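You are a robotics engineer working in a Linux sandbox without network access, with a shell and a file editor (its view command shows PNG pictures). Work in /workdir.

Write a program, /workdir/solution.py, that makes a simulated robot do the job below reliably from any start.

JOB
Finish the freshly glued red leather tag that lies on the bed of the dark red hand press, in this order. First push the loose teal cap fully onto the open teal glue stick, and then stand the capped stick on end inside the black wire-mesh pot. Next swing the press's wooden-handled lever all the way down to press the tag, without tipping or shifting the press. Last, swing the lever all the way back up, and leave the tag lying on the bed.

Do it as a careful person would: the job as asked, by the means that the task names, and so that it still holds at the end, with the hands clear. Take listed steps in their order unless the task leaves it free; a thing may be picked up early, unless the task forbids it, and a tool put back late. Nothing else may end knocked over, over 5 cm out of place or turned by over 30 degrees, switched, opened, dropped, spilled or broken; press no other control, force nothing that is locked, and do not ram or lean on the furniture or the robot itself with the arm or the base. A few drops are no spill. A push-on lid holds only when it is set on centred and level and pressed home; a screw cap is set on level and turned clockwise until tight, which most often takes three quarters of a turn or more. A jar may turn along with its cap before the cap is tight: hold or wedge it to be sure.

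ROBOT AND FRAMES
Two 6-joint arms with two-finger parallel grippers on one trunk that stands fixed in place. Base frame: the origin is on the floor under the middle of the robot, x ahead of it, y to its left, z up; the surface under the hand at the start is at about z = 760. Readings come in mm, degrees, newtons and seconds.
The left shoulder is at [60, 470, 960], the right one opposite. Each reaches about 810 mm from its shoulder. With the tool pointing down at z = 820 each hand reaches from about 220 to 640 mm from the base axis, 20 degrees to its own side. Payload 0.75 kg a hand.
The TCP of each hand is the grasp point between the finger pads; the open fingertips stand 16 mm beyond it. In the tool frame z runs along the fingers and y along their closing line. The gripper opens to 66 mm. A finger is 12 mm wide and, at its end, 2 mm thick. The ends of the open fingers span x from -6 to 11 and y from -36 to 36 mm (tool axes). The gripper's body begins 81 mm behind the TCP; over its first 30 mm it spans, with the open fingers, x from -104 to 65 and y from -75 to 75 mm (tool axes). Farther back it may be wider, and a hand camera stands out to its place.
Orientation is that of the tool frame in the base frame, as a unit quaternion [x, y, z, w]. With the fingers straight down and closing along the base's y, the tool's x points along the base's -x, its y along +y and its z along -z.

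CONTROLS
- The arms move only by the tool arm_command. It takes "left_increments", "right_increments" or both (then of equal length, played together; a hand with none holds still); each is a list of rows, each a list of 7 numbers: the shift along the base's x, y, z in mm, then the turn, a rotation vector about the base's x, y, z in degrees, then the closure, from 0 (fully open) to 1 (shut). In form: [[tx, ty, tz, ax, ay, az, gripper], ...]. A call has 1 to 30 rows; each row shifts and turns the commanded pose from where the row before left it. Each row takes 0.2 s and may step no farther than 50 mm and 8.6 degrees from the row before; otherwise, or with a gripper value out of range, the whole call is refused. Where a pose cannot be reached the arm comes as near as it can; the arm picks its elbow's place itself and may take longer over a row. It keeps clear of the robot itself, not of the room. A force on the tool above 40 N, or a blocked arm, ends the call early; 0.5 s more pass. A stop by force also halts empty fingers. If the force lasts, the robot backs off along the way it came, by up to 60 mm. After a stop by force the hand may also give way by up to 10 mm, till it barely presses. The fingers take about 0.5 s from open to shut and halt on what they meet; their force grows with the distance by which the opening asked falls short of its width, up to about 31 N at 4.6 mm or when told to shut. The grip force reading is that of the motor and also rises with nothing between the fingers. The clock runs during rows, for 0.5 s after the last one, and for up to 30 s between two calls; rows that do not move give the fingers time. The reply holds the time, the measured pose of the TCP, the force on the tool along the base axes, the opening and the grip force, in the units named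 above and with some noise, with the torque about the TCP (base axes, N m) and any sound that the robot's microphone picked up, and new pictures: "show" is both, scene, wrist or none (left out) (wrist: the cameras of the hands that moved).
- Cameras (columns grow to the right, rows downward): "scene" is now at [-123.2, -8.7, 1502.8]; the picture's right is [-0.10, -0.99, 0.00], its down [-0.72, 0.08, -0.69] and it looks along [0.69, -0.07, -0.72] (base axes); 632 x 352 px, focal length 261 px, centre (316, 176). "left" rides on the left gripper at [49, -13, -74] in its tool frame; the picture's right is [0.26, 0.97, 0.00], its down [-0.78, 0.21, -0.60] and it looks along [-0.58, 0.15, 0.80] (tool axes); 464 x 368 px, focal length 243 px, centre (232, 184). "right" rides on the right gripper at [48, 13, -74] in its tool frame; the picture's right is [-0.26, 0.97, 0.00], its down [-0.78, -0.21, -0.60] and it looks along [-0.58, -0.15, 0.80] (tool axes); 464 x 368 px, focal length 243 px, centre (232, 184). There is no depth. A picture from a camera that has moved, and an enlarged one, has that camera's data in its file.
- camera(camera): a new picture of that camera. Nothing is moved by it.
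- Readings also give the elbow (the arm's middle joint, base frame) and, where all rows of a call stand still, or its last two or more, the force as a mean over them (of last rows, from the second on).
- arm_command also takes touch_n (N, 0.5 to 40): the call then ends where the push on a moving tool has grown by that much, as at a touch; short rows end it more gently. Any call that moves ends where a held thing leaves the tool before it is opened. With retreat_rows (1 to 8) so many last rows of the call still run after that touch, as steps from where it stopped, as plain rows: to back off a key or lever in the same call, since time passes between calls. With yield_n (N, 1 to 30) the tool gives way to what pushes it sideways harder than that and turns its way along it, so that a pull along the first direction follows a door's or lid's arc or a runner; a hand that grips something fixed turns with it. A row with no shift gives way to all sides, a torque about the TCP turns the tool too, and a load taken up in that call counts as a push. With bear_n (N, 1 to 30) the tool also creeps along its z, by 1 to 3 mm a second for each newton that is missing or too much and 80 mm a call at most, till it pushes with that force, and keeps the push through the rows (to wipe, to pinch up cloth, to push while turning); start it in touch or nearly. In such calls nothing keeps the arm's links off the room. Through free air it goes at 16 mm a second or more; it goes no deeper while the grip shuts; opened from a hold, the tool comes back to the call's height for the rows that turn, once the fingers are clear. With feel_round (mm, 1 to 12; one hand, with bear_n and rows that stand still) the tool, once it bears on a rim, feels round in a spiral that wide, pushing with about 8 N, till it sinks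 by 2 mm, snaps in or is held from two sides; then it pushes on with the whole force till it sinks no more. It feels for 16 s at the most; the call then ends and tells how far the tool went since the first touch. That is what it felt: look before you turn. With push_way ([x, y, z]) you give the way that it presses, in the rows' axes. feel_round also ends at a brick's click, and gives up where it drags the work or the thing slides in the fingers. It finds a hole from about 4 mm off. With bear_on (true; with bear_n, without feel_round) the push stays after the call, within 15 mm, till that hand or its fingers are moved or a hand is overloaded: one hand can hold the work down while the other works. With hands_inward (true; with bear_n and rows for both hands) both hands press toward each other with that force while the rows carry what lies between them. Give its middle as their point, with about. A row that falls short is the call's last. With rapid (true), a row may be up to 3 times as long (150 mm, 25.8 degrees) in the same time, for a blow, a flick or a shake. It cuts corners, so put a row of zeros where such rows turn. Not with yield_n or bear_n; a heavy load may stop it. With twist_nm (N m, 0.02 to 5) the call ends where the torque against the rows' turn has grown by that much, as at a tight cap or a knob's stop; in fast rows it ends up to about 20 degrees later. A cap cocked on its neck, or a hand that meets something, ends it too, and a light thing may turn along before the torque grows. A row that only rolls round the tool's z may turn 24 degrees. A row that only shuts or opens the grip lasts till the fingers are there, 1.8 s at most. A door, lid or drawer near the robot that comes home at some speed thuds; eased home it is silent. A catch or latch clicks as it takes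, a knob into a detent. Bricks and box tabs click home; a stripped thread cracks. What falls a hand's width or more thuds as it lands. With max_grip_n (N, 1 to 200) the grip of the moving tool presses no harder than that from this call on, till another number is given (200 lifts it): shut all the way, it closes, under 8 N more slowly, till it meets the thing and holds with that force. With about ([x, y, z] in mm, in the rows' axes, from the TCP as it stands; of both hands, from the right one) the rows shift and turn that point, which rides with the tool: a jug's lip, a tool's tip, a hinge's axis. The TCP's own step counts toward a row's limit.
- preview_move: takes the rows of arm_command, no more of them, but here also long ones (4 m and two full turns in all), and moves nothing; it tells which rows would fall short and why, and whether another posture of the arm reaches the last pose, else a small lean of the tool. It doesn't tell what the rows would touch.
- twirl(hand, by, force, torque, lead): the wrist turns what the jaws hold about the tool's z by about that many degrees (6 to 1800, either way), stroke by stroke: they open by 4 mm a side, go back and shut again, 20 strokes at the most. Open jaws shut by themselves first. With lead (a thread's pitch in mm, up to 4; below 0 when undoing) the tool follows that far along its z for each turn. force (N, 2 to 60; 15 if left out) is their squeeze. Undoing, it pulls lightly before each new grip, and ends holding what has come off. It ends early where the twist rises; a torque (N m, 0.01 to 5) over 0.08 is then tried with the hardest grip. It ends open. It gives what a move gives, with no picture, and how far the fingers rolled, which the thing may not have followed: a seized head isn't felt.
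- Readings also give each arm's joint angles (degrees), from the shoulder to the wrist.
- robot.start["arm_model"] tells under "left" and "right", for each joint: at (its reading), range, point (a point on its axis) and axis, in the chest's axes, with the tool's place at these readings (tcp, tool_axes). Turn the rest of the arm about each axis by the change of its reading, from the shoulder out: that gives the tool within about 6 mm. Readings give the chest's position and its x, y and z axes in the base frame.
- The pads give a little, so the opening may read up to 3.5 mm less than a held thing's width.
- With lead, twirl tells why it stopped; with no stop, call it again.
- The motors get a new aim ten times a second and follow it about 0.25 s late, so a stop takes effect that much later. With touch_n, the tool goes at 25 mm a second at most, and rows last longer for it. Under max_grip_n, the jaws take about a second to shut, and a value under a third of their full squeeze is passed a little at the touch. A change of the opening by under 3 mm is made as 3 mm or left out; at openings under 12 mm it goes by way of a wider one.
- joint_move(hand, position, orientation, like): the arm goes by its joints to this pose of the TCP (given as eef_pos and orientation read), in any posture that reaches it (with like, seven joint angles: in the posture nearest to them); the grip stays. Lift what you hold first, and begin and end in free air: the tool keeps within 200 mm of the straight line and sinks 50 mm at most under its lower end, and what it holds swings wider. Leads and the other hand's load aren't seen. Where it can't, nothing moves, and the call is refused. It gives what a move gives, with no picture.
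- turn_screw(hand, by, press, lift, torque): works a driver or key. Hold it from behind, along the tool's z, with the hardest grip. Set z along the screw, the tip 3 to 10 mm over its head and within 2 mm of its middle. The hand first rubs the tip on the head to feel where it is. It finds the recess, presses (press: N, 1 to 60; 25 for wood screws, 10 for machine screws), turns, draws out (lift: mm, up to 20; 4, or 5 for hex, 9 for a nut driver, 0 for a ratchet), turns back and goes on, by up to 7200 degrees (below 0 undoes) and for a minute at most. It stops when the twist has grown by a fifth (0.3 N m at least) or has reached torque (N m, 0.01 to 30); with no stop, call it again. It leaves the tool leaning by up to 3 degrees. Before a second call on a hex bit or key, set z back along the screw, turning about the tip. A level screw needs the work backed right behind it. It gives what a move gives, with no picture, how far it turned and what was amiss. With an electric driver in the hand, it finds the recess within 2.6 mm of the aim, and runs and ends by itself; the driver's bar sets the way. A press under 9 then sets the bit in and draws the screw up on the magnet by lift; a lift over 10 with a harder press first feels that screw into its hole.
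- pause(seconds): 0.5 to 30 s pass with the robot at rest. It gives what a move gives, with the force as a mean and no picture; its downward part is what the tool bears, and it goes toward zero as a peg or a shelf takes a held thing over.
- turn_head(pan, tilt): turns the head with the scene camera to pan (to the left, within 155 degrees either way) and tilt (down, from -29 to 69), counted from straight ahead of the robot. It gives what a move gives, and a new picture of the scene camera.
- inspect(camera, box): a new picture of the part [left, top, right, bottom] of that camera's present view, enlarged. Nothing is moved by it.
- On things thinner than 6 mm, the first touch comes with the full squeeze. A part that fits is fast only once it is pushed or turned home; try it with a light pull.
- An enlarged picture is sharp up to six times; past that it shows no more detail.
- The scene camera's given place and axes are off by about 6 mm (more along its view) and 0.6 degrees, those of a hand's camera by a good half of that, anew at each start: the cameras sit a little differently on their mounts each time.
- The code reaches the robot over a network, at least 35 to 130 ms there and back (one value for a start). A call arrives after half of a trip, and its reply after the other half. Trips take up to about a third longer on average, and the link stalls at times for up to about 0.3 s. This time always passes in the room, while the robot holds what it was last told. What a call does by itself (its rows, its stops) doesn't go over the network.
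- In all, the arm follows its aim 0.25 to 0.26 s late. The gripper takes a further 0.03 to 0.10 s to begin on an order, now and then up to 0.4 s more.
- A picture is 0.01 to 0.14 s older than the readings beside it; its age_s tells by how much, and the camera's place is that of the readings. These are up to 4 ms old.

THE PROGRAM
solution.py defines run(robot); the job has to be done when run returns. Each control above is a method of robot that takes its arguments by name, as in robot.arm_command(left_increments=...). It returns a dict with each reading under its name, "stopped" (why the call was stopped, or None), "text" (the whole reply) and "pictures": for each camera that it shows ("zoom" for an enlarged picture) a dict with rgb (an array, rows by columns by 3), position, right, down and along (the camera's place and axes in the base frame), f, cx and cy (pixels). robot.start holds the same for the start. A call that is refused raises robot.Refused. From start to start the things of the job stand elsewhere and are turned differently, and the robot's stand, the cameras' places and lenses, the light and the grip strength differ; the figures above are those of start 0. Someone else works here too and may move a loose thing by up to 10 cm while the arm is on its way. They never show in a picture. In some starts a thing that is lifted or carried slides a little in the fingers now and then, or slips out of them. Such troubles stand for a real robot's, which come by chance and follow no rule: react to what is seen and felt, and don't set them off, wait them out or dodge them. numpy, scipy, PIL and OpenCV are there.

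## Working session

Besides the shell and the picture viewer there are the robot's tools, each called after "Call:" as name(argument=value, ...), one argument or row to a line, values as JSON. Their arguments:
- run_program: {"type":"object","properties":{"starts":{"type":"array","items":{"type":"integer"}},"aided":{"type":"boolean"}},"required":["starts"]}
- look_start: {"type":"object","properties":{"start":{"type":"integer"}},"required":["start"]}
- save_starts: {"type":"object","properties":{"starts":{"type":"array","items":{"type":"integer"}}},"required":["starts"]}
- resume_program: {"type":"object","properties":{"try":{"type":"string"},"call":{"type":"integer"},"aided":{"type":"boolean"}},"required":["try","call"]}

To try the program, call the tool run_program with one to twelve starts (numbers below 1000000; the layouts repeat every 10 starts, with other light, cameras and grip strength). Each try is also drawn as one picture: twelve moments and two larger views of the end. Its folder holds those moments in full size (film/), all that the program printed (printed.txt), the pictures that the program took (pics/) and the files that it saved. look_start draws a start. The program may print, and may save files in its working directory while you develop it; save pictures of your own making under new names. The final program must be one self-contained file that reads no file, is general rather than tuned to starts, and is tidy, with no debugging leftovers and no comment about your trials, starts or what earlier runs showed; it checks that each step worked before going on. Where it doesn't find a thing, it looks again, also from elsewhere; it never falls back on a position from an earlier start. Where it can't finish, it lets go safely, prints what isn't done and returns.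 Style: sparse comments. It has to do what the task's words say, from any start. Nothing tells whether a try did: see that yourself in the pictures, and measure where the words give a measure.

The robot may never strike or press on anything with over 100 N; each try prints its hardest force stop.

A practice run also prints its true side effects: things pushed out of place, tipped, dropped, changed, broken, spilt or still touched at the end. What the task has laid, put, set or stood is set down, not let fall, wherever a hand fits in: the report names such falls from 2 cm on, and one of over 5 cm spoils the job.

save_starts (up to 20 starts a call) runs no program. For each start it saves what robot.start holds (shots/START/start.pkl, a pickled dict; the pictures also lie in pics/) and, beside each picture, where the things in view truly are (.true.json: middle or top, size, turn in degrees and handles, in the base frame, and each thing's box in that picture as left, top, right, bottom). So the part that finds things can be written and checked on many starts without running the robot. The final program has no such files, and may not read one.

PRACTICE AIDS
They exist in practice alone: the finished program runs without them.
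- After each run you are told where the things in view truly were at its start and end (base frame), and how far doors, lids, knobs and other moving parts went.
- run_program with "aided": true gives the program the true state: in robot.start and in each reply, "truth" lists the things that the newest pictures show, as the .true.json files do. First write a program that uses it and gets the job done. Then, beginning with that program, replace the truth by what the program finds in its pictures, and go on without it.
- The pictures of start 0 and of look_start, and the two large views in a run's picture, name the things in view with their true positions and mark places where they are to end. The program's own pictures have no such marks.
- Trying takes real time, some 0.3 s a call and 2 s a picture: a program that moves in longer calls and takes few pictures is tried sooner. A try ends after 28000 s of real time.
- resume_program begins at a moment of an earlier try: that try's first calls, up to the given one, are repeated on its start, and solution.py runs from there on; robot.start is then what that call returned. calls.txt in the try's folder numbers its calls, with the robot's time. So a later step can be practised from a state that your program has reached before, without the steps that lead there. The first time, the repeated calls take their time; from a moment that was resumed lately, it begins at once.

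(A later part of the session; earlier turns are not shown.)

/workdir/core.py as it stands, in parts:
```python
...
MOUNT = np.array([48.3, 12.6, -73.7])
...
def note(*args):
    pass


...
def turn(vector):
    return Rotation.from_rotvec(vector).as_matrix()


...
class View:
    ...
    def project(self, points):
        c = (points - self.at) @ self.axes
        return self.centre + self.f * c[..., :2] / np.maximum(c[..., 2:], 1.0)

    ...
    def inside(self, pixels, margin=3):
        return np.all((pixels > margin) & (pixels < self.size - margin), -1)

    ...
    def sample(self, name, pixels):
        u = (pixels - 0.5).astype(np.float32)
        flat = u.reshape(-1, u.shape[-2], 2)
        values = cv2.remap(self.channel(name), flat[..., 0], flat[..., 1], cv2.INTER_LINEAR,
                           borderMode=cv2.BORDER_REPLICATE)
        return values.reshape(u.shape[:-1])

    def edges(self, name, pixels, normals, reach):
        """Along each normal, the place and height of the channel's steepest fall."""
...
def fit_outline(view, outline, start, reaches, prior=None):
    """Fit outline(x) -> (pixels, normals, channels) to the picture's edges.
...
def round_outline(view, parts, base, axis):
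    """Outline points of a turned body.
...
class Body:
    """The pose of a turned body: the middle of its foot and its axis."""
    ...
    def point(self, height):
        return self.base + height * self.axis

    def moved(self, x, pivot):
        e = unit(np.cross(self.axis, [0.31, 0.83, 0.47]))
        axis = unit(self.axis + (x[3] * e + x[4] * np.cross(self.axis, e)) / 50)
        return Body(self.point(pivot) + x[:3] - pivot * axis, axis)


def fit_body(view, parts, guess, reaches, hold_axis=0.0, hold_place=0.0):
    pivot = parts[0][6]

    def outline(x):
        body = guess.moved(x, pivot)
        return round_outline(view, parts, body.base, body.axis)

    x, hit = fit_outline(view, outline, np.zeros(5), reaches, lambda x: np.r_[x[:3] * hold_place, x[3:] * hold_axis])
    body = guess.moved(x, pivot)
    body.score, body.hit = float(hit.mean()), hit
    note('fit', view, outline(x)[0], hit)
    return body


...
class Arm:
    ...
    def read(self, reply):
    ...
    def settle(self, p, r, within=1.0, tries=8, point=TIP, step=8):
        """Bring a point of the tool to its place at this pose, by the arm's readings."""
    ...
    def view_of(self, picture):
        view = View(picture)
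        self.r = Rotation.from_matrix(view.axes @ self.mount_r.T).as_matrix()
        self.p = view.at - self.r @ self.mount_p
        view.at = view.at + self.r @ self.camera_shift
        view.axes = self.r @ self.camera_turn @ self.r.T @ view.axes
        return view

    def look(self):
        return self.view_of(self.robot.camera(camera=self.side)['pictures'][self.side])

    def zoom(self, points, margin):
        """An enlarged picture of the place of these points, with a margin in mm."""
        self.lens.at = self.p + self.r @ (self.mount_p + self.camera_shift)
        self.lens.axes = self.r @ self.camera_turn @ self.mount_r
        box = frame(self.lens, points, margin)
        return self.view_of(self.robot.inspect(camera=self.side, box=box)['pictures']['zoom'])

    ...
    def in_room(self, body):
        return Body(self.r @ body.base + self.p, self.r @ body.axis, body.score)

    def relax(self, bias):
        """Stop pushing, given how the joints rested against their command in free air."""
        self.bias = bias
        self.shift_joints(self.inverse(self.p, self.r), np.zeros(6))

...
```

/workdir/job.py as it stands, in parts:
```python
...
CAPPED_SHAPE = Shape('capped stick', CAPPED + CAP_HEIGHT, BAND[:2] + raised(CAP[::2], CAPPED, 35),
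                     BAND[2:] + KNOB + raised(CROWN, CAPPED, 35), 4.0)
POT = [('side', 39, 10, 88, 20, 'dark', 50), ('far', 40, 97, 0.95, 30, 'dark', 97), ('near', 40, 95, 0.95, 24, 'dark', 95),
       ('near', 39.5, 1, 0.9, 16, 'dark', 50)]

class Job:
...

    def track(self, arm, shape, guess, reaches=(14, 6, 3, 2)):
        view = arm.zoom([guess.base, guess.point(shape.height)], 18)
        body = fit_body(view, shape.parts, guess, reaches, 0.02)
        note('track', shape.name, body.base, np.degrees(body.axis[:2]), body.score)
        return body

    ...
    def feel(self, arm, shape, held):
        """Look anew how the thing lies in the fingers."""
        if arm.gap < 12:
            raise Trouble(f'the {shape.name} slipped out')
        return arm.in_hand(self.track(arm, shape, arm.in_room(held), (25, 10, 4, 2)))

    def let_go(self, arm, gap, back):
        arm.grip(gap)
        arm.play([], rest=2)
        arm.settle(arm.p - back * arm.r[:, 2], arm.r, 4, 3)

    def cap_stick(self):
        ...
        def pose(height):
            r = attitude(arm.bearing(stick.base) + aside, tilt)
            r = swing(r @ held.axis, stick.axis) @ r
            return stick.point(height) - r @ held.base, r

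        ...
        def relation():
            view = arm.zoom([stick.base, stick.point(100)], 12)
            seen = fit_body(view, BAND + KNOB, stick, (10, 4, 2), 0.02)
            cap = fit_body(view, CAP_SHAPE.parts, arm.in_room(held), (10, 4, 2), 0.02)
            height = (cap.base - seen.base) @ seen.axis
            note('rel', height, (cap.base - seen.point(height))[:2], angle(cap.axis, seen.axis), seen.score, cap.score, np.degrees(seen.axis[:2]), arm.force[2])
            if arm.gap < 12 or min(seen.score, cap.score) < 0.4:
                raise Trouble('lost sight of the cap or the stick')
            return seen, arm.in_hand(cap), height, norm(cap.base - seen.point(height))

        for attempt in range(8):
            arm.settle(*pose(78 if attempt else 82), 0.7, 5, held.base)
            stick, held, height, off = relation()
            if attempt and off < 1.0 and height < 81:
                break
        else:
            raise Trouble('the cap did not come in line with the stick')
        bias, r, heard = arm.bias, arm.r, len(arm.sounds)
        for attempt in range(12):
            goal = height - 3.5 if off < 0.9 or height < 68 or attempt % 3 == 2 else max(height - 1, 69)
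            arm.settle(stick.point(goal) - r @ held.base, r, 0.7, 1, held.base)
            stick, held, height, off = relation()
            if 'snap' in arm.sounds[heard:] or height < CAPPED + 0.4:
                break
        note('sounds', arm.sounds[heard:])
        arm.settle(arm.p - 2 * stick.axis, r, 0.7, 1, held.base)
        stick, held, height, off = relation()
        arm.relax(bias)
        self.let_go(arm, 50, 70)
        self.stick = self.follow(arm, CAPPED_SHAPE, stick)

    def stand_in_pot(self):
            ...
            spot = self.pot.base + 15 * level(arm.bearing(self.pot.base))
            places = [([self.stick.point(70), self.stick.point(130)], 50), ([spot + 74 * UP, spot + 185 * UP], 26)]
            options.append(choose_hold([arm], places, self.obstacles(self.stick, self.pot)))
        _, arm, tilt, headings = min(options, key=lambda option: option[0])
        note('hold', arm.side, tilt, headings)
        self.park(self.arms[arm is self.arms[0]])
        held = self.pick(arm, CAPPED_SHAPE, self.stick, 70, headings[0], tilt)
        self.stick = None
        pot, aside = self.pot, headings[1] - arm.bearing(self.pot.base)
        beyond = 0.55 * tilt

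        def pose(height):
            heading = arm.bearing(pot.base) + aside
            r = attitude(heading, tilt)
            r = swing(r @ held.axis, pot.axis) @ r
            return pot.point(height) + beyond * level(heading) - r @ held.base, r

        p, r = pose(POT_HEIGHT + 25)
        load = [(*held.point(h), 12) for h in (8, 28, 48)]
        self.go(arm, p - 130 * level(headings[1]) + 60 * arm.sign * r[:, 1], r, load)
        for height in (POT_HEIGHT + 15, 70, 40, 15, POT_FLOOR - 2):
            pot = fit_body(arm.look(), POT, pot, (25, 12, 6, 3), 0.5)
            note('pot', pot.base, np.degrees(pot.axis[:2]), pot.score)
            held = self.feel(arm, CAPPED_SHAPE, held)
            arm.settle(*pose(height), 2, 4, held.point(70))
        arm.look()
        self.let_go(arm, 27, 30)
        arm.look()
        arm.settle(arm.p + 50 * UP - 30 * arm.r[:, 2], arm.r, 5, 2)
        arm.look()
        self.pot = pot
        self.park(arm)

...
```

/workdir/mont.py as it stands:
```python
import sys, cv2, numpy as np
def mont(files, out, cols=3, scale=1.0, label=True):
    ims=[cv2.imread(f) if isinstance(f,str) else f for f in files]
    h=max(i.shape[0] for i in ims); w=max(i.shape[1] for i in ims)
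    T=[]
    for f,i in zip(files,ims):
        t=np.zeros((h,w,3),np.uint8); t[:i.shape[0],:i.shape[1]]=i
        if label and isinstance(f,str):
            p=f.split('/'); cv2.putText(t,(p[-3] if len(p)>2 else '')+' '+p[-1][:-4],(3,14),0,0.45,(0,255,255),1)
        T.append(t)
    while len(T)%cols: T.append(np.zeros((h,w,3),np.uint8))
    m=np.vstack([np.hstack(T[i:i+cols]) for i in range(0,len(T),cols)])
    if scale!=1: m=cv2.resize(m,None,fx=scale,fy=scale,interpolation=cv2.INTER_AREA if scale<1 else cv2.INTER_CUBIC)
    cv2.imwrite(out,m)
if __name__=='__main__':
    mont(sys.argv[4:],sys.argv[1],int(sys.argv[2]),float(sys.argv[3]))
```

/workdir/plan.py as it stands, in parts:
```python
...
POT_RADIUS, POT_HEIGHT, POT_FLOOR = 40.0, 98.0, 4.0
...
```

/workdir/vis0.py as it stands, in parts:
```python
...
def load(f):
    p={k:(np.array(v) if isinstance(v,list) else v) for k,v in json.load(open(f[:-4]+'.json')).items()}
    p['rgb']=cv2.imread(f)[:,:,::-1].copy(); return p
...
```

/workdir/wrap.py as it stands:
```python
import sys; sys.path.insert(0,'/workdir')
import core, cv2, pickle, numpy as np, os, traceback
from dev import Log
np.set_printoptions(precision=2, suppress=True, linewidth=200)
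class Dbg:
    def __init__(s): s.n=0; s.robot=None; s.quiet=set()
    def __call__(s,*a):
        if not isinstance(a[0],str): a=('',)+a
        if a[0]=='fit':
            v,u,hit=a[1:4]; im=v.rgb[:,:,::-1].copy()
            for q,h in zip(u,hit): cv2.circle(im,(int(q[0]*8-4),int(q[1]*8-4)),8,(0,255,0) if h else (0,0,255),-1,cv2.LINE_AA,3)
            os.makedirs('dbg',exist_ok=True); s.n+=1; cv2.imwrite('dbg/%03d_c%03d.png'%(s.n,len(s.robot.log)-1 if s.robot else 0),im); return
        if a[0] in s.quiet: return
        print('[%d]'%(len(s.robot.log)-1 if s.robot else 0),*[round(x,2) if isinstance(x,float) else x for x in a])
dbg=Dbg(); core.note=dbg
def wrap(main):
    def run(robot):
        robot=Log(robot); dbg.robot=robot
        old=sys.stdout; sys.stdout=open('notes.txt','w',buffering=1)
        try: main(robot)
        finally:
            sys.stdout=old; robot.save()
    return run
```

```bash
cd /workdir && cat runs/019_start0/notes.txt | cut -c1-150
```

```text
[1] mount [ 1.34  1.14 -0.12 -0.44 -0.98 -0.57] 0.98
[2] mount [ 1.99  4.35 -4.8  -0.24 -0.12  0.36] 0.95
[6] hold right 12 [40.86184375406817, 44.726061251146845]
[6] route 0 None 101.87
[9] track cap [ 425.69 -162.51  758.47] [3.11 3.35] 0.96
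[11] track cap [ 429.26 -158.34  764.9 ] [-12.23  -7.31] 0.37
[13] track cap [ 428.82 -158.72  758.73] [2.99 3.5 ] 0.99
[13] pick 50 [-6.5  1.9 49.6]
[15] track cap [ 429.58 -156.6   758.4 ] [3.07 3.39] 0.99
[15] pick 20 [-2.05 -0.61 19.39]
[20] track cap [ 429.98 -155.63  758.6 ] [3.02 3.34] 0.91
[20] pick 0 [-1.34  0.09 -0.55]
[21] gap 18.9
[23] track cap [ 430.66 -155.04  793.35] [3.52 3.67] 0.74
[23] route 0 0 31.7
[26] track open stick [468.04 -77.64 756.26] [1.68 2.83] 0.73
[28] track cap [470.82 -74.08 852.91] [1.24 2.77] 0.85
[29] track open stick [470.45 -74.85 756.22] [-1.3   1.56] 0.59
[32] rel 81.09 [-3.28 -1.68] 3.02 0.87 0.82 [1.51 2.73] -3.5
[35] rel 77.37 [0.32 0.08] 0.21 0.84 0.82 [1.43 2.9 ] 0.8
[37] rel 77.73 [1.23 0.63] 0.49 0.84 0.81 [1.49 2.91] 2.7
[39] rel 76.41 [ 0.06 -0.45] 0.22 0.84 0.82 [1.51 2.97] -1.2
[41] rel 73.8 [-1.07 -0.82] 0.43 0.84 0.82 [1.49 2.99] 0.3
[43] rel 73.91 [-0.2  0.1] 0.32 0.84 0.74 [1.47 2.92] -1.1
[45] rel 73.3 [-0.08 -0.03] 0.4 0.84 0.82 [1.41 2.94] 2.0
[47] rel 73.05 [-0.14  1.17] 0.27 0.84 0.79 [1.4  3.38] 2.3
[49] rel 72.47 [-1.33  0.72] 0.5 0.84 0.83 [1.43 2.95] 0.9
[51] rel 69.38 [-1.14  0.83] 1.51 0.84 0.83 [0.91 3.97] -0.3
[53] rel 69.05 [-0.43  1.07] 0.96 0.87 0.82 [1.59 3.59] 5.8
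[55] rel 66.51 [-1.08 -1.03] 0.36 0.87 0.83 [1.48 2.75] 2.2
[57] rel 66.43 [-0.81 -0.65] 1.85 0.88 0.81 [2.95 3.97] 2.7
[59] rel 61.38 [-0.36 -0.19] 0.16 0.87 0.82 [1.98 3.32] 0.3
[59] sounds []
[61] rel 61.09 [-0.35 -0.1 ] 1.05 0.87 0.79 [1.37 4.08] 1.3
[68] track capped stick [468.67 -77.36 759.24] [1.88 3.26] 0.86
[68] route 0 None 59.0
[71] hold right 35 [44.726731263595155, 40.79931013367963]
[71] route 0 None 97.98
[74] track capped stick [463.53 -71.18 751.83] [3.26 2.11] 0.88
[76] track capped stick [465.87 -70.67 752.95] [3.08 2.3 ] 0.87
[76] pick 50 [-3.54 -0.19 49.96]
[81] track capped stick [466.52 -69.28 753.52] [3.09 2.17] 0.86
[81] pick 20 [-5.18  0.46 18.44]
[86] track capped stick [466.47 -68.46 754.22] [3.16 2.2 ] 0.85
[86] pick 0 [-1.79  0.26  0.28]
[87] gap 18.9
[89] track capped stick [467.   -69.74 783.88] [3.96 2.9 ] 0.36
[89] route 0 None 43.78
[91] pot [561.76 -35.24 747.49] [ 1.56 -0.56] 0.79
[92] track capped stick [ 519.79 -145.67  863.44] [2.08 0.06] 0.26
[96] pot [564.31 -37.29 756.13] [1.86 1.17] 0.24
[97] track capped stick [580.39 -26.16 862.61] [0.35 0.02] 0.24
[99] pot [564.92 -35.92 755.55] [2.25 1.7 ] 0.32
[100] track capped stick [585.83 -21.1  825.57] [1.09 0.56] 0.23
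[103] pot [563.62 -36.61 755.34] [4.55 2.71] 0.43
[104] track capped stick [574.92 -24.98 797.39] [3.96 2.2 ] 0.29
[107] pot [566.27 -34.66 755.5 ] [4.02 2.5 ] 0.47
[108] track capped stick [577.15 -23.64 769.65] [4.46 2.48] 0.31
[119] route 0 None 83.22
[122] route 0 None 54.81
[124] press [563.48  86.18 768.97] 0.61
[128] press [562.18  87.19 768.16] 0.39
[135] press [560.65  87.63 765.88] 0.25
[136] lever 30 27.09 12.0 [ 15.02 -16.05   2.42]
[137] lever 10 7.91 12.2 [ 12.7  -13.52   1.27]
[138] lever 2 2.38 12.2 [ 8.32 -8.63  3.9 ]
[139] lever -2 1.11 12.3 [ 4.48 -3.94 11.  ]
[140] lever -5 1.05 13.0 [ 2.57 -2.07 19.45]
[141] lever -8 1.0 13.4 [-0.33  1.25 26.45]
[143] lever -3 1.15 12.6 [-5.31 10.53  5.38]
[144] lever 2 2.44 12.0 [-4.49  6.72 -0.41]
[145] lever 7 4.99 12.2 [-2.71  3.3  -3.22]
[146] lever 30 30.05 12.0 [-9.76 11.93 -2.49]
[147] lever 56 55.21 11.8 [-18.77  17.79  -7.22]
[148] route 0 None 61.44
```

```bash
cd /workdir && ls runs/019_start0/dbg | tr '\n' ' ' | cut -c1-900; python3 mont.py v/a.png 4 1 runs/019_start0/dbg/*_c{089,091,092,096,099,103,107,108}.png $(ls runs/019_start0/pics/*_right.png | tail -3) 
```

```text
001_c009.png 002_c011.png 003_c013.png 004_c015.png 005_c020.png 006_c023.png 007_c026.png 008_c028.png 009_c029.png 010_c032.png 011_c032.png 012_c035.png 013_c035.png 014_c037.png 015_c037.png 016_c039.png 017_c039.png 018_c041.png 019_c041.png 020_c043.png 021_c043.png 022_c045.png 023_c045.png 024_c047.png 025_c047.png 026_c049.png 027_c049.png 028_c051.png 029_c051.png 030_c053.png 031_c053.png 032_c055.png 033_c055.png 034_c057.png 035_c057.png 036_c059.png 037_c059.png 038_c061.png 039_c061.png 040_c068.png 041_c074.png 042_c076.png 043_c081.png 044_c086.png 045_c089.png 046_c091.png 047_c092.png 048_c096.png 049_c097.png 050_c099.png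 051_c100.png 052_c103.png 053_c104.png 054_c107.png 055_c108.png 056_c124.png 057_c128.png 058_c135.png 
```

View /workdir/v/a.png

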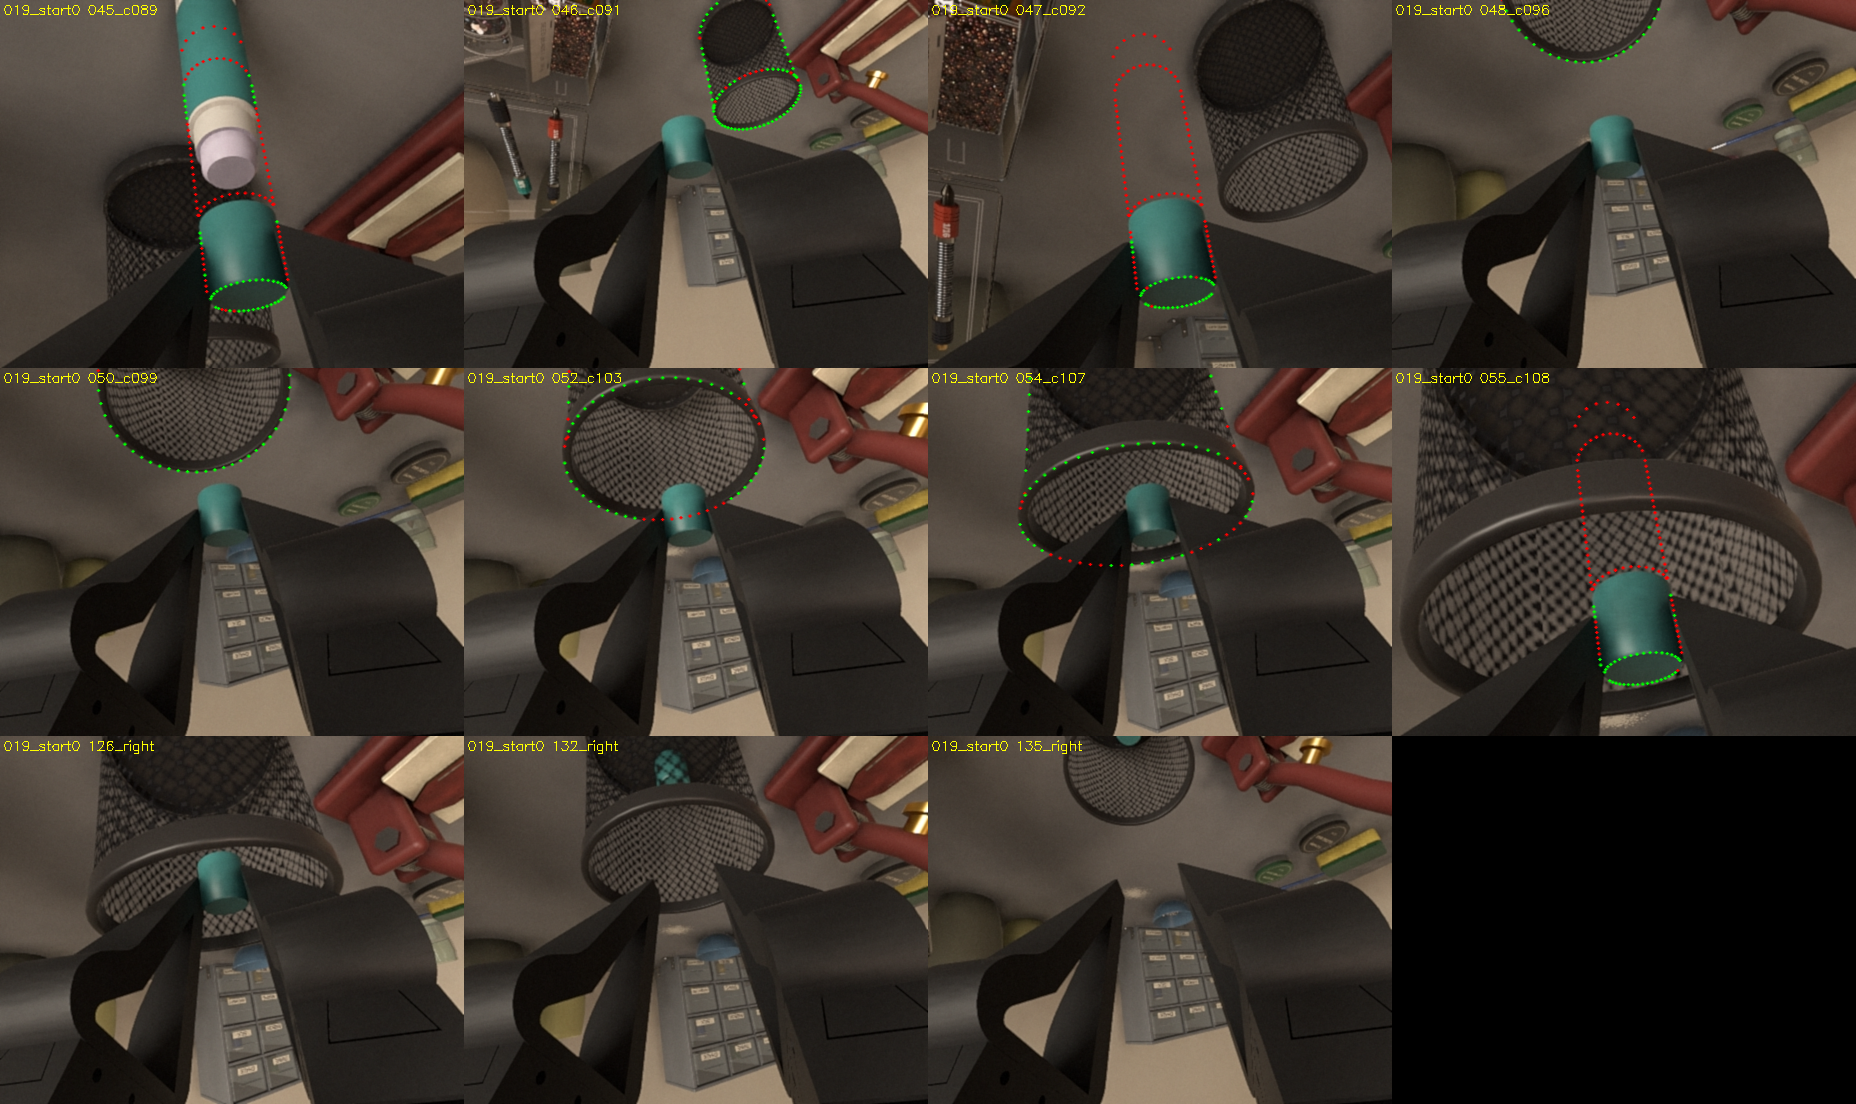

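View /workdir/runs/019_start0/film.png

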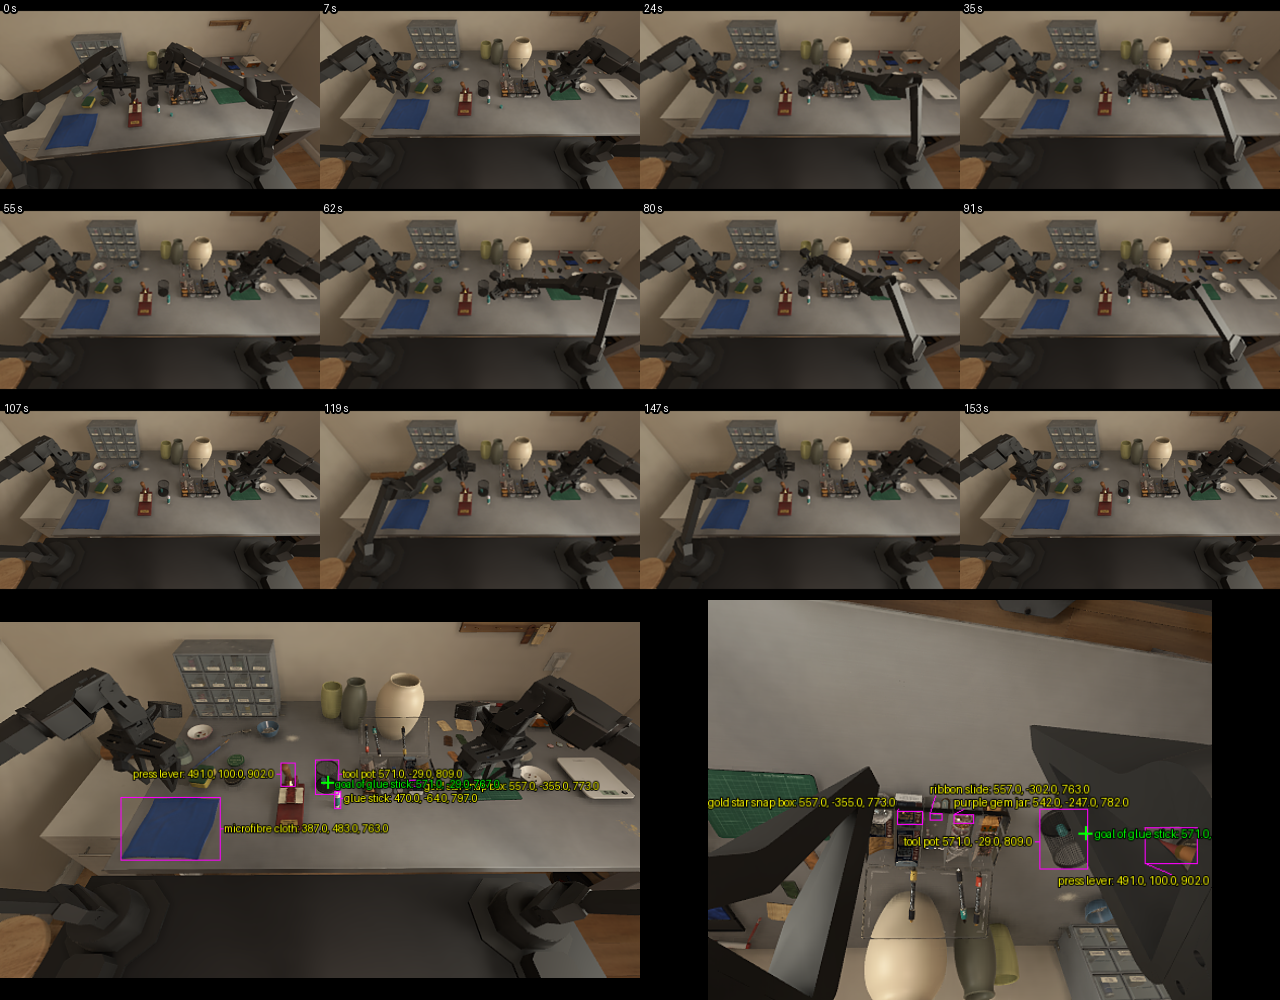

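```bash
cd /workdir && python3 - <<'EOF'
s=open('core.py').read()
old=s[s.index("def fit_body"):s.index("CAP = [")]
new='''def contrast(view, outline, shifts, across):
    """How well the outline lies on edges, for each shift in the picture."""
    pixels, normals, names = outline
    total = np.zeros(len(shifts))
    for name in set(names) - {'shade'}:
        k = names == name
        trial = pixels[k] + shifts[:, None]
        fall = view.sample(name, trial - across * normals[k]) - view.sample(name, trial + across * normals[k])
        total += (np.clip(fall, -15, 25) * view.inside(trial)).sum(1)
    return total / len(pixels)


def slide(view, outline, middle, span):
    """The shift across the line of sight, of up to span mm, that lays the outline best on edges."""
    step = max(span / 14, 0.8)
    ticks = np.arange(-span, span + 0.01, step)
    shifts = np.stack(np.meshgrid(ticks, ticks), -1).reshape(-1, 2)
    scale = view.scale(middle)
    best = shifts[contrast(view, outline, shifts * scale, max(1.2 * step * scale, 1.5)).argmax()]
    return view.axes[:, :2] @ best


def fit_body(view, parts, guess, span, hold_axis=0.02, hold_place=0.0):
    """Fit a turned body that lies within span mm of the guess."""
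    pivot = parts[0][6]
    scale = view.scale(guess.point(pivot))

    def outline(x):
        body = guess.moved(x, pivot)
        return round_outline(view, parts, body.base, body.axis)

    x = np.zeros(5)
    if span > 3:
        x[:3] = slide(view, outline(x), guess.point(pivot), span)
    for reaches, hold in (((max(2.5 * scale, 5), max(scale, 3)), max(hold_axis, 0.5)), ((3, 2), hold_axis)):
        x, hit = fit_outline(view, outline, x, reaches, lambda x: np.r_[x[:3] * hold_place, x[3:] * hold])
    body = guess.moved(x, pivot)
    body.score = float(hit.mean())
    body.shares = [float(part.mean()) for part in np.split(hit, np.cumsum([part[4] for part in parts])[:-1])]
    note('fit', view, outline(x)[0], hit)
    return body


'''
s=s.replace(old,new)
open('core.py','w').write(s)

s=open('job.py').read()
s=s.replace("""POT = [('side', 39, 10, 88, 20, 'dark', 50), ('far', 40, 97, 0.95, 30, 'dark', 97), ('near', 40, 95, 0.95, 24, 'dark', 95),
       ('near', 39.5, 1, 0.9, 16, 'dark', 50)]""","""POT = [('side', 39, 12, 86, 20, 'dark', 50), ('far', 40, 97, 1.0, 36, 'dark', 97), ('near', 39.5, 1, 0.9, 16, 'dark', 50)]""")
s=s.replace("""    def track(self, arm, shape, guess, reaches=(14, 6, 3, 2)):
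        view = arm.zoom([guess.base, guess.point(shape.height)], 18)
        body = fit_body(view, shape.parts, guess, reaches, 0.02)
        note('track', shape.name, body.base, np.degrees(body.axis[:2]), body.score)""","""    def track(self, arm, shape, guess, span=10):
        view = arm.zoom([guess.base, guess.point(shape.height)], 14 + span / 2)
        body = fit_body(view, shape.parts, guess, span)
        note('track', shape.name, body.base, np.degrees(body.axis[:2]), np.array(body.shares))""")
s=s.replace("arm.in_room(held), (25, 10, 4, 2)))","arm.in_room(held), 6))")
s=s.replace("(10, 4, 2), 0.02)","3)")
old=s[s.index("        bias, r, heard = arm.bias"):s.index("        arm.relax(bias)")]
new='''        bias, r, heard = arm.bias, arm.r, len(arm.sounds)
        for attempt in range(24):
            goal = height - 4 if off < 0.9 or height < 68 or height > 71 else max(height - 1, 68.5) - attempt / 4
            arm.settle(stick.point(goal) - r @ held.base, r, 0.7, 1, held.base)
            stick, held, height, off = relation()
            if 'snap' in arm.sounds[heard:]:
                break
        note('sounds', arm.sounds[heard:])
'''
s=s.replace(old,new)
s=s.replace("""        pot, aside = self.pot,""","""        pot, aside = Body(self.pot.base, arm.r @ held.axis),""")
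old=s[s.index("        for height in (POT_HEIGHT + 15"):s.index("        self.let_go(arm, 27, 30)")]
new='''        for height, span in ((POT_HEIGHT + 15, 30), (70, 10), (35, 6), (12, 3)):
            pot = fit_body(arm.look(), POT, pot, span, 3.0, 0.03 if span > 10 else 0.3)
            note('pot', pot.base, np.degrees(pot.axis[:2]), np.array(pot.shares))
            held = self.feel(arm, CAPPED_SHAPE, held)
            arm.settle(*pose(height), 2, 4, held.point(70))
        bias = arm.bias
        for height in (6, 3, 0, -3, -6):
            arm.settle(*pose(height), 1, 2, held.point(70))
            note('down', height, (arm.in_room(held).base - pot.base) @ pot.axis, arm.force[2])
        arm.relax(bias)
        arm.look()
'''
s=s.replace(old,new)
open('job.py','w').write(s)
EOF
cat > n.sh <<'EOF'
#!/bin/bash
# n.sh RUN pattern
for d in /workdir/runs/$1*; do echo "== $(basename $d)"; grep -E "$2" $d/notes.txt | cut -c1-${3:-140}; done
EOF
chmod +x n.sh
```

```text
(no output)
```

Call:
run_program(
  starts=[10,17,13],
  aided=true,
)

```text
start 10: the program ran to its end; ended at 173 s after 158 calls; force stops 0; side effects: none; picture: runs/020_start10/film.png
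truly, at the start (base frame, mm): glue stick middle [470.0, -64.0, 797.0], turned 147.0 degrees; tool pot middle [571.0, -29.0, 809.0], turned 40.0 degrees; press lever middle [491.0, 100.0, 902.0], turned to -48.0 degrees (shut -48.0, open 1.0); glue cap middle [430.0, -150.0, 770.0], turned -90.0 degrees; red leather blank middle [498.0, 100.0, 791.0], turned -90.0 degrees; embossing press middle [467.0, 100.0, 792.0], turned -90.0 degrees; torn envelope middle [547.0, -190.0, 782.0], turned -90.0 degrees; purple gem jar middle [542.0, -247.0, 782.0], turned -90.0 degrees
truly, at the end (base frame, mm): glue stick middle [558.0, -34.0, 801.0], turned 144.0 degrees; tool pot middle [548.0, -42.0, 809.0], turned 42.0 degrees; press lever middle [491.0, 100.0, 902.0], turned to -48.0 degrees (shut -48.0, open 1.0); microfibre cloth middle [387.0, 483.0, 763.0], its own corners [[265.0, 609.0, 763.0], [260.0, 370.0, 764.0], [502.0, 363.0, 763.0], [506.0, 601.0, 763.0]], 100% lying open; eyelet pot lid middle [549.0, -411.0, 788.0], turned -90.0 degrees; purple gem jar middle [542.0, -247.0, 782.0], turned -90.0 degrees; gold star snap box middle [557.0, -355.0, 773.0], turned -91.0 degrees
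truly, parts that move: press lever turns from -48 (shut) to 1 (open) degrees: -48 at the start, -48 to 0.3 on the way, -48 at the end; teal setter grip slides from 0 (shut) to 40 (open) mm: -0 at the start, -0 to -0 on the way, -0 at the end; organiser lid turns from 0 (shut) to 144 (open) degrees: 144.1 at the start, 144.1 to 144.1 on the way, 144.1 at the end; red setter grip slides from 0 (shut) to 40 (open) mm: -0 at the start, -0 to -0 on the way, -0 at the end

start 17: the program crashed; ended at 31 s after 28 calls; force stops 0; side effects: glue stick/cap is still touched; picture: runs/020_start17/film.png
truly, at the start (base frame, mm): glue stick middle [309.0, -57.0, 797.0], turned -66.0 degrees; tool pot middle [649.0, 154.0, 809.0], turned -123.0 degrees; press lever middle [491.0, 200.0, 902.0], turned to -48.0 degrees (shut -48.0, open 1.0); glue cap middle [430.0, -50.0, 770.0], turned -90.0 degrees; red leather blank middle [498.0, 200.0, 791.0], turned -90.0 degrees; torn envelope middle [547.0, -90.0, 782.0], turned -90.0 degrees; embossing press middle [467.0, 200.0, 792.0], turned -90.0 degrees; purple gem jar middle [542.0, -147.0, 782.0], turned -90.0 degrees; topaz gem jar middle [562.0, -147.0, 782.0], turned -90.0 degrees; amber gem jar middle [582.0, -147.0, 782.0], turned -90.0 degrees; ribbon slide middle [557.0, -202.0, 763.0], turned -90.0 degrees
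truly, at the end (base frame, mm): glue stick middle [309.0, -57.0, 797.0], turned -66.0 degrees; tool pot middle [649.0, 154.0, 809.0], turned -123.0 degrees; press lever middle [491.0, 200.0, 902.0], turned to -48.0 degrees (shut -48.0, open 1.0); glue cap middle [294.0, -91.0, 891.0], turned -79.0 degrees; topaz gem jar middle [562.0, -147.0, 782.0], turned -90.0 degrees; bead organiser middle [601.0, -200.0, 787.0], turned -90.0 degrees; seed bead bag middle [634.0, -88.0, 788.0], turned -90.0 degrees; embossing press middle [467.0, 200.0, 792.0], turned -90.0 degrees; red leather blank middle [498.0, 200.0, 791.0], turned -90.0 degrees; black star snap box middle [663.0, -255.0, 790.0], turned -90.0 degrees; red eyelet setter middle [724.0, -91.0, 842.0], turned -90.0 degrees; microfibre cloth middle [387.0, 583.0, 763.0], its own corners [[265.0, 709.0, 763.0], [260.0, 470.0, 764.0], [502.0, 463.0, 763.0], [506.0, 702.0, 763.0]], 100% lying open; yellow eyelet setter middle [715.0, -238.0, 840.0], turned -90.0 degrees
truly, parts that move: press lever turns from -48 (shut) to 1 (open) degrees: -48 at the start, -48 to -48 on the way, -48 at the end; teal setter grip slides from 0 (shut) to 40 (open) mm: -0 at the start, -0 to -0 on the way, -0 at the end
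Traceback (most recent call last):
  File "/workdir/wrap.py", line 20, in run
    try: main(robot)
         ~~~~^^^^^^^
  File "solution.py", line 17, in main
    j.survey(); j.cap_stick(); j.survey(); j.stand_in_pot(); j.survey(); j.work_lever(); j.survey()
                ~~~~~~~~~~~^^
  File "/workdir/job.py", line 129, in cap_stick
    stick = self.sight(arm, OPEN_SHAPE, stick)
  File "/workdir/job.py", line 69, in sight
    raise Trouble(f'the {shape.name} is not where it was seen')
core.Trouble: the open stick is not where it was seen

start 13: the program crashed; ended at 25 s after 25 calls; force stops 0; side effects: glue stick/cap is still touched; picture: runs/020_start13/film.png
truly, at the start (base frame, mm): glue stick middle [465.0, -86.0, 797.0], turned 156.0 degrees; tool pot middle [589.0, -89.0, 809.0], turned -29.0 degrees; press lever middle [491.0, 100.0, 902.0], turned to -48.0 degrees (shut -48.0, open 1.0); glue cap middle [430.0, -150.0, 770.0], turned -90.0 degrees; red leather blank middle [498.0, 100.0, 791.0], turned -90.0 degrees; embossing press middle [467.0, 100.0, 792.0], turned -90.0 degrees; torn envelope middle [547.0, -190.0, 782.0], turned -90.0 degrees; purple gem jar middle [542.0, -247.0, 782.0], turned -90.0 degrees; topaz gem jar middle [562.0, -247.0, 782.0], turned -90.0 degrees; amber gem jar middle [582.0, -247.0, 782.0], turned -90.0 degrees; ribbon slide middle [557.0, -302.0, 763.0], turned -90.0 degrees; mauve gem jar middle [602.0, -247.0, 782.0], turned -90.0 degrees; gold star snap box middle [557.0, -355.0, 773.0], turned -91.0 degrees; bead organiser middle [601.0, -300.0, 787.0], turned -90.0 degrees; rose gem jar middle [622.0, -247.0, 782.0], turned -90.0 degrees; seed bead bag middle [634.0, -188.0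, 788.0], turned -90.0 degrees
truly, at the end (base frame, mm): glue stick middle [465.0, -86.0, 797.0], turned 156.0 degrees; tool pot middle [589.0, -89.0, 809.0], turned -29.0 degrees; press lever middle [491.0, 100.0, 902.0], turned to -48.0 degrees (shut -48.0, open 1.0); glue cap middle [440.0, -111.0, 882.0], turned -87.0 degrees; torn envelope middle [547.0, -190.0, 782.0], turned -90.0 degrees; maroon button middle [560.0, -168.0, 774.0], turned -70.0 degrees; brad box middle [549.0, -188.0, 767.0], turned -90.0 degrees; black button middle [571.0, -168.0, 773.0], turned -70.0 degrees; purple gem jar middle [542.0, -247.0, 782.0], turned -90.0 degrees; topaz gem jar middle [562.0, -247.0, 782.0], turned -90.0 degrees; amber gem jar middle [582.0, -247.0, 782.0], turned -90.0 degrees; leaf charm packet middle [625.0, -189.0, 768.0], turned -90.0 degrees; seed bead bag middle [634.0, -188.0, 788.0], turned -90.0 degrees; mauve gem jar middle [602.0, -247.0, 782.0], turned -90.0 degrees; red leather blank middle [498.0, 100.0, 791.0], turned -90.0 degrees; embossing press middle [467.0, 100.0, 792.0], turned -90.0 degrees
truly, parts that move: press lever turns from -48 (shut) to 1 (open) degrees: -48 at the start, -48 to -48 on the way, -48 at the end; teal setter grip slides from 0 (shut) to 40 (open) mm: -0 at the start, -0 to -0 on the way, -0 at the end
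Traceback (most recent call last):
  File "/workdir/wrap.py", line 20, in run
    try: main(robot)
         ~~~~^^^^^^^
  File "solution.py", line 17, in main
    j.survey(); j.cap_stick(); j.survey(); j.stand_in_pot(); j.survey(); j.work_lever(); j.survey()
                ~~~~~~~~~~~^^
  File "/workdir/job.py", line 129, in cap_stick
    stick = self.sight(arm, OPEN_SHAPE, stick)
  File "/workdir/job.py", line 69, in sight
    raise Trouble(f'the {shape.name} is not where it was seen')
core.Trouble: the open stick is not where it was seen
```

```bash
cd /workdir && ./n.sh 02[012] 'mount|hold|gap|rel|sounds|pot|down|tight|stopp|lever -8' 110
```

```text
== 020_start10
[1] mount [ 2.06 -3.87 -3.14  0.21 -0.52 -1.23] 0.94
[2] mount [-2.16 -7.61  2.45 -0.72 -0.57 -2.02] 0.91
[6] hold right 12 [40.85537625889571, 44.719140585316616]
[21] gap 18.6
[33] rel 82.01 [ 0.02 -0.08] 0.41 0.83 0.78 [1.4  2.69] 5.8
[39] rel 79.05 [-0.59 -0.23] 0.59 0.83 0.78 [1.36 2.71] 4.8
[41] rel 76.47 [-0.32 -0.53] 0.68 0.83 0.79 [1.36 2.7 ] 3.2
[43] rel 72.58 [-0.7  -0.95] 1.01 0.84 0.76 [1.4  2.72] 1.6
[45] rel 66.89 [-0.5  -0.75] 1.36 0.84 0.78 [1.36 2.67] 0.7
[47] rel 65.96 [-0.56 -0.78] 1.24 0.86 0.78 [1.46 2.82] 2.1
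[49] rel 63.88 [-0.03 -0.07] 2.27 0.88 0.77 [2.88 4.55] 0.0
[51] rel 60.35 [0.02 0.04] 2.64 0.88 0.77 [3.18 4.83] 5.9
[53] rel 60.01 [0.14 0.12] 2.52 0.88 0.79 [3.23 4.56] 7.3
[55] rel 58.76 [ 0.05 -0.02] 0.2 0.88 0.78 [1.24 2.58] 8.5
[55] sounds ['snap']
[65] hold right 35 [44.72051060945526, 40.794642998291415]
[81] gap 18.6
[85] pot [567.68 -38.22 744.02] [2.6  1.84] [0.55 0.44 0.38]
[91] pot [565.12 -38.49 744.04] [2.6  1.84] [0.   0.11 0.  ]
[97] pot [564.57 -38.56 743.95] [2.6  1.83] [0.   0.33 0.  ]
[103] pot [561.7  -38.68 743.21] [2.6  1.82] [0.   0.22 0.  ]
[110] down 6 10.36 3.7
[112] down 3 9.58 6.4
[114] down 0 9.29 14.1
[116] down -3 9.68 20.0
[118] down -6 9.9 30.7
[148] lever -8 0.54 13.4 [-2.59  6.02 24.31]
== 020_start13
[1] mount [-3.18  1.06  2.91  0.73 -0.41 -0.27] 0.97
[2] mount [ 1.32  1.15 -0.67  0.44  0.25  0.13] 1.0
[6] hold right 12 [40.8388558824855, 43.4608639611593]
[21] gap 18.5
== 020_start17
[1] mount [ 2.69  1.43  1.51 -0.03  0.27 -0.25] 1.0
[2] mount [-1.87  0.92  1.88 -0.28  0.33  0.06] 1.0
[6] hold right 12 [48.6147172988727, 58.907855487566756]
[24] gap 18.9
```

```bash
cd /workdir && grep track runs/020_start1[37]/notes.txt | cut -c1-150; python3 mont.py v/a.png 4 1 runs/020_start10/dbg/*_c{085,091,097}.png $(ls runs/020_start10/pics/*_right.png | tail -3 | head -1) $(ls runs/020_start13/pics/*_right.png | tail -1) $(ls runs/020_start17/pics/*_right.png | tail -1) $(ls runs/020_start13/dbg/* | tail -1) $(ls runs/020_start17/dbg/* | tail -1)
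```

```text
runs/020_start13/notes.txt:[9] track cap [ 431.13 -152.78  762.17] [0.07 1.94] [1.   0.89 0.89 1.  ]
runs/020_start13/notes.txt:[11] track cap [ 430.69 -150.85  761.76] [0.13 1.87] [1.   1.   0.89 1.  ]
runs/020_start13/notes.txt:[15] track cap [ 429.64 -149.76  761.37] [0.21 1.86] [1.   0.89 0.94 1.  ]
runs/020_start13/notes.txt:[20] track cap [ 429.51 -149.    761.19] [0.32 1.66] [0.79 0.83 1.   1.  ]
runs/020_start13/notes.txt:[23] track cap [ 428.28 -148.32  792.41] [0.62 2.04] [0.08 0.89 0.94 1.  ]
runs/020_start17/notes.txt:[9] track cap [429.71 -46.3  762.24] [-1.65  1.09] [0.96 1.   0.94 0.83]
runs/020_start17/notes.txt:[11] track cap [429.45 -46.17 761.23] [-1.47  1.25] [1.   1.   0.94 0.94]
runs/020_start17/notes.txt:[13] track cap [428.52 -46.53 760.92] [-1.16  1.2 ] [1.   1.   0.94 0.94]
runs/020_start17/notes.txt:[18] track cap [427.76 -46.59 760.7 ] [-1.07  1.02] [0.92 0.89 1.   0.89]
runs/020_start17/notes.txt:[23] track cap [427.97 -46.4  760.5 ] [-1.14  1.04] [1.   0.89 1.   0.83]
runs/020_start17/notes.txt:[26] track cap [426.27 -44.69 794.97] [-0.36  0.39] [0.38 0.89 1.   1.  ]
```

View /workdir/v/a.png

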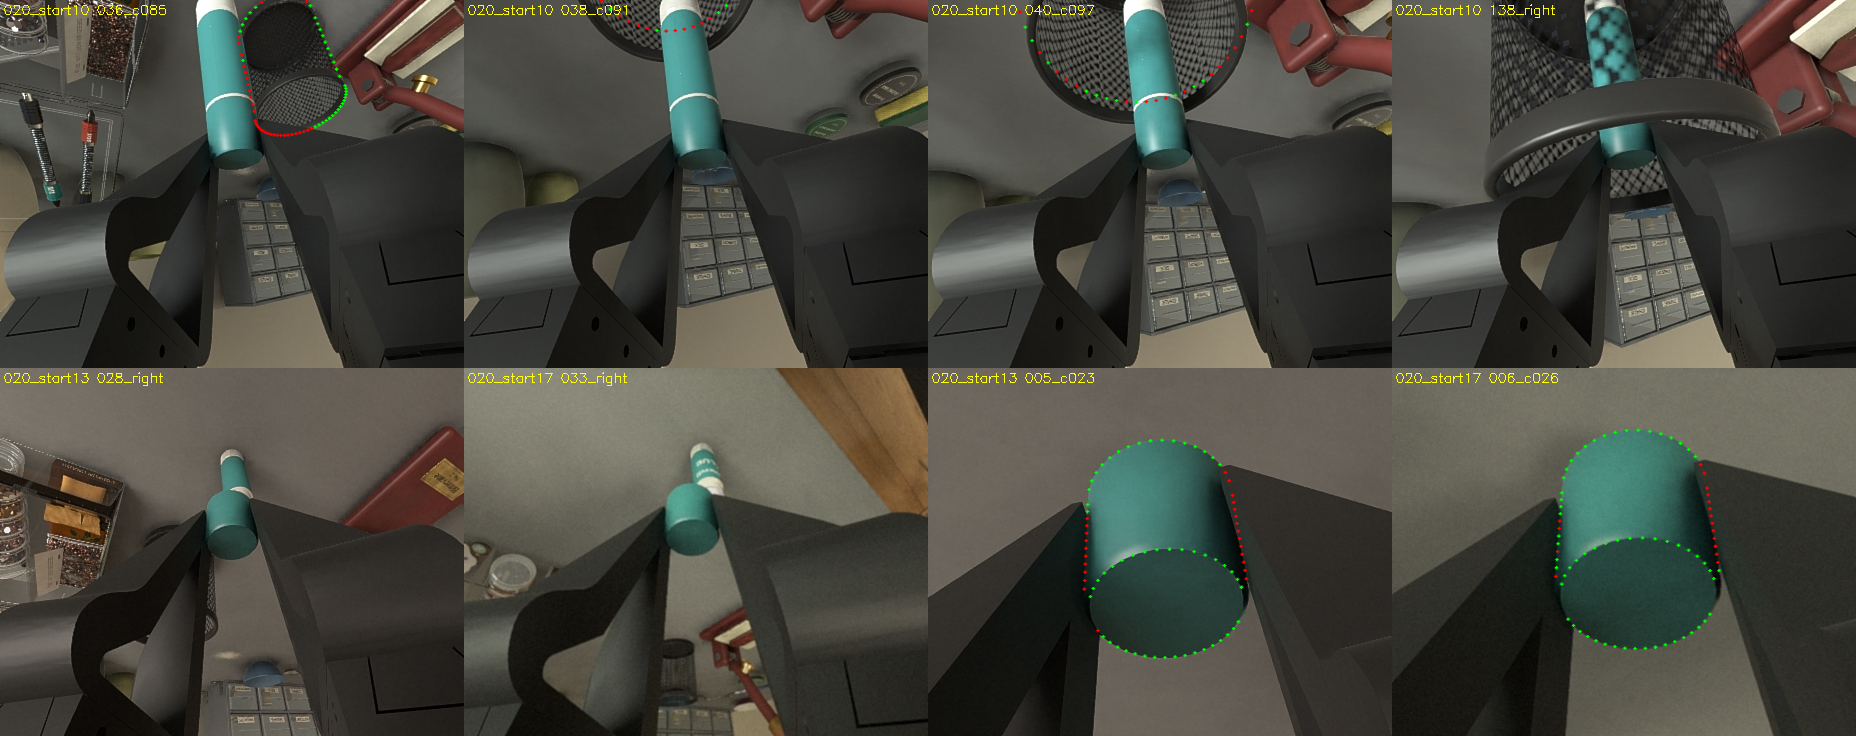

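```bash
cd /workdir && cat > tl.py <<'EOF'
import sys,pickle,glob
# tl.py RUN names... : print changes of the true places
for d in sorted(glob.glob('/workdir/runs/'+sys.argv[1]+'*')):
    log=pickle.load(open(d+'/log.pkl','rb')); last={}; print('==',d.split('/')[-1])
    for i,(n,kw,r) in enumerate(log):
        for t in r.get('truth',[]):
            if t['name'] in sys.argv[2:]:
                v=(t['centre'],t.get('tilt'),t.get('now'))
                if last.get(t['name'])!=v: print(i,t['name'],[int(x) for x in v[0]],v[1] if v[2] is None else v[2],end=' | '); last[t['name']]=v
    print()
EOF
python3 tl.py 020_start10 'tool pot'; grep -E "track capped|pick" runs/020_start10/notes.txt | cut -c1-130 | tail -12
cat > /tmp/t.py <<'EOF'
import sys; sys.path.insert(0,'/workdir')
from wrap import *; from core import *; from mont import mont
ims=[]
for run,side,sh,idx in (('020_start10','right',[-2.16,-7.61,2.45,-0.72,-0.57,-2.02],(67,85)),('019_start0','left',[1.34,1.14,-0.12,-0.44,-0.98,-0.57],(135,))):
    log=pickle.load(open(f'/workdir/runs/{run}/log.pkl','rb'))
    class RB: start=log[0][2]
    A=Arm(RB,side); A.camera_shift=MOUNT*[1,-A.sign,1]+sh[:3]-A.mount_p; A.camera_turn=turn(np.array(sh[3:])/100)
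    for i,(n,kw,r) in enumerate(log):
        if side+'_eef_pos' in r: A.read(r)
        if n=='camera' and i in idx:
            v=A.view_of(r['pictures'][side]); im=cv2.resize(v.rgb[:,:,::-1],None,fx=1.3,fy=1.3)
            for k in (1,-1):
                for P in ([(8.7,0,16),(8.7,2,16),(-1.4,0,16),(-1.4,2,16),(14.7,14.5,-15),(18,0,-30),(18,21,-30),(-22,0,-45),(-22,30,-45)],[(20,0,-30),(20,22,-30),(27,0,-38),(27,30,-38),(27,0,-50),(27,36,-50),(-22,0,-50),(-22,36,-50)]):
                    u=v.project(A.p+((np.array(P,float)+[0,A.gap/2,0])*[1,k,1])@A.r.T)*1.3
                    cv2.polylines(im,[cv2.convexHull(u.astype(np.int32))],True,(0,255,255),1)
            ims.append(im); print(i,A.gap)
mont(ims,'/workdir/v/a.png',3)
EOF
python3 /tmp/t.py
```

```text
== 020_start10
0 tool pot [571, -29, 809] 0 | 106 tool pot [565, -28, 809] 0 | 107 tool pot [565, -28, 809] 1 | 108 tool pot [564, -29, 810] 1 | 109 tool pot [563, -29, 809] 0 | 116 tool pot [563, -30, 809] 0 | 123 tool pot [548, -42, 809] 0 | 
[70] pick 50 [-3.61 -2.49 48.7 ]
[72] track capped stick [476.97 -65.7  746.97] [2.34 2.15] [0.95 1.   1.   1.   0.86 0.62 0.89]
[72] pick 20 [-3.03  0.52 19.13]
[77] track capped stick [477.59 -64.75 746.83] [2.5 2.1] [0.97 1.   0.83 1.   0.86 0.38 1.  ]
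[77] pick 0 [-3.05  0.85 -0.66]
[80] track capped stick [477.54 -64.77 747.31] [2.51 2.11] [0.97 1.   0.83 1.   0.86 0.12 0.94]
[80] pick 0 [0.13 0.2  0.19]
[83] track capped stick [479.81 -67.75 775.24] [3.12 1.68] [0.95 1.   0.5  0.72 0.86 0.12 0.94]
[86] track capped stick [ 522.06 -145.42  859.17] [6.06 2.58] [0.95 1.   0.5  0.67 0.86 0.12 1.  ]
[92] track capped stick [586.01 -23.71 846.77] [2.19 1.77] [0.97 1.   0.54 0.   0.86 0.12 1.  ]
[98] track capped stick [581.33 -25.54 804.45] [3.34 3.02] [0.95 1.   0.46 0.89 0.86 0.12 1.  ]
[104] track capped stick [580.15 -25.39 781.12] [3.01 2.07] [0.95 0.29 0.54 0.89 0.86 0.   1.  ]
67 49.6
85 18.6
135 11.8
```

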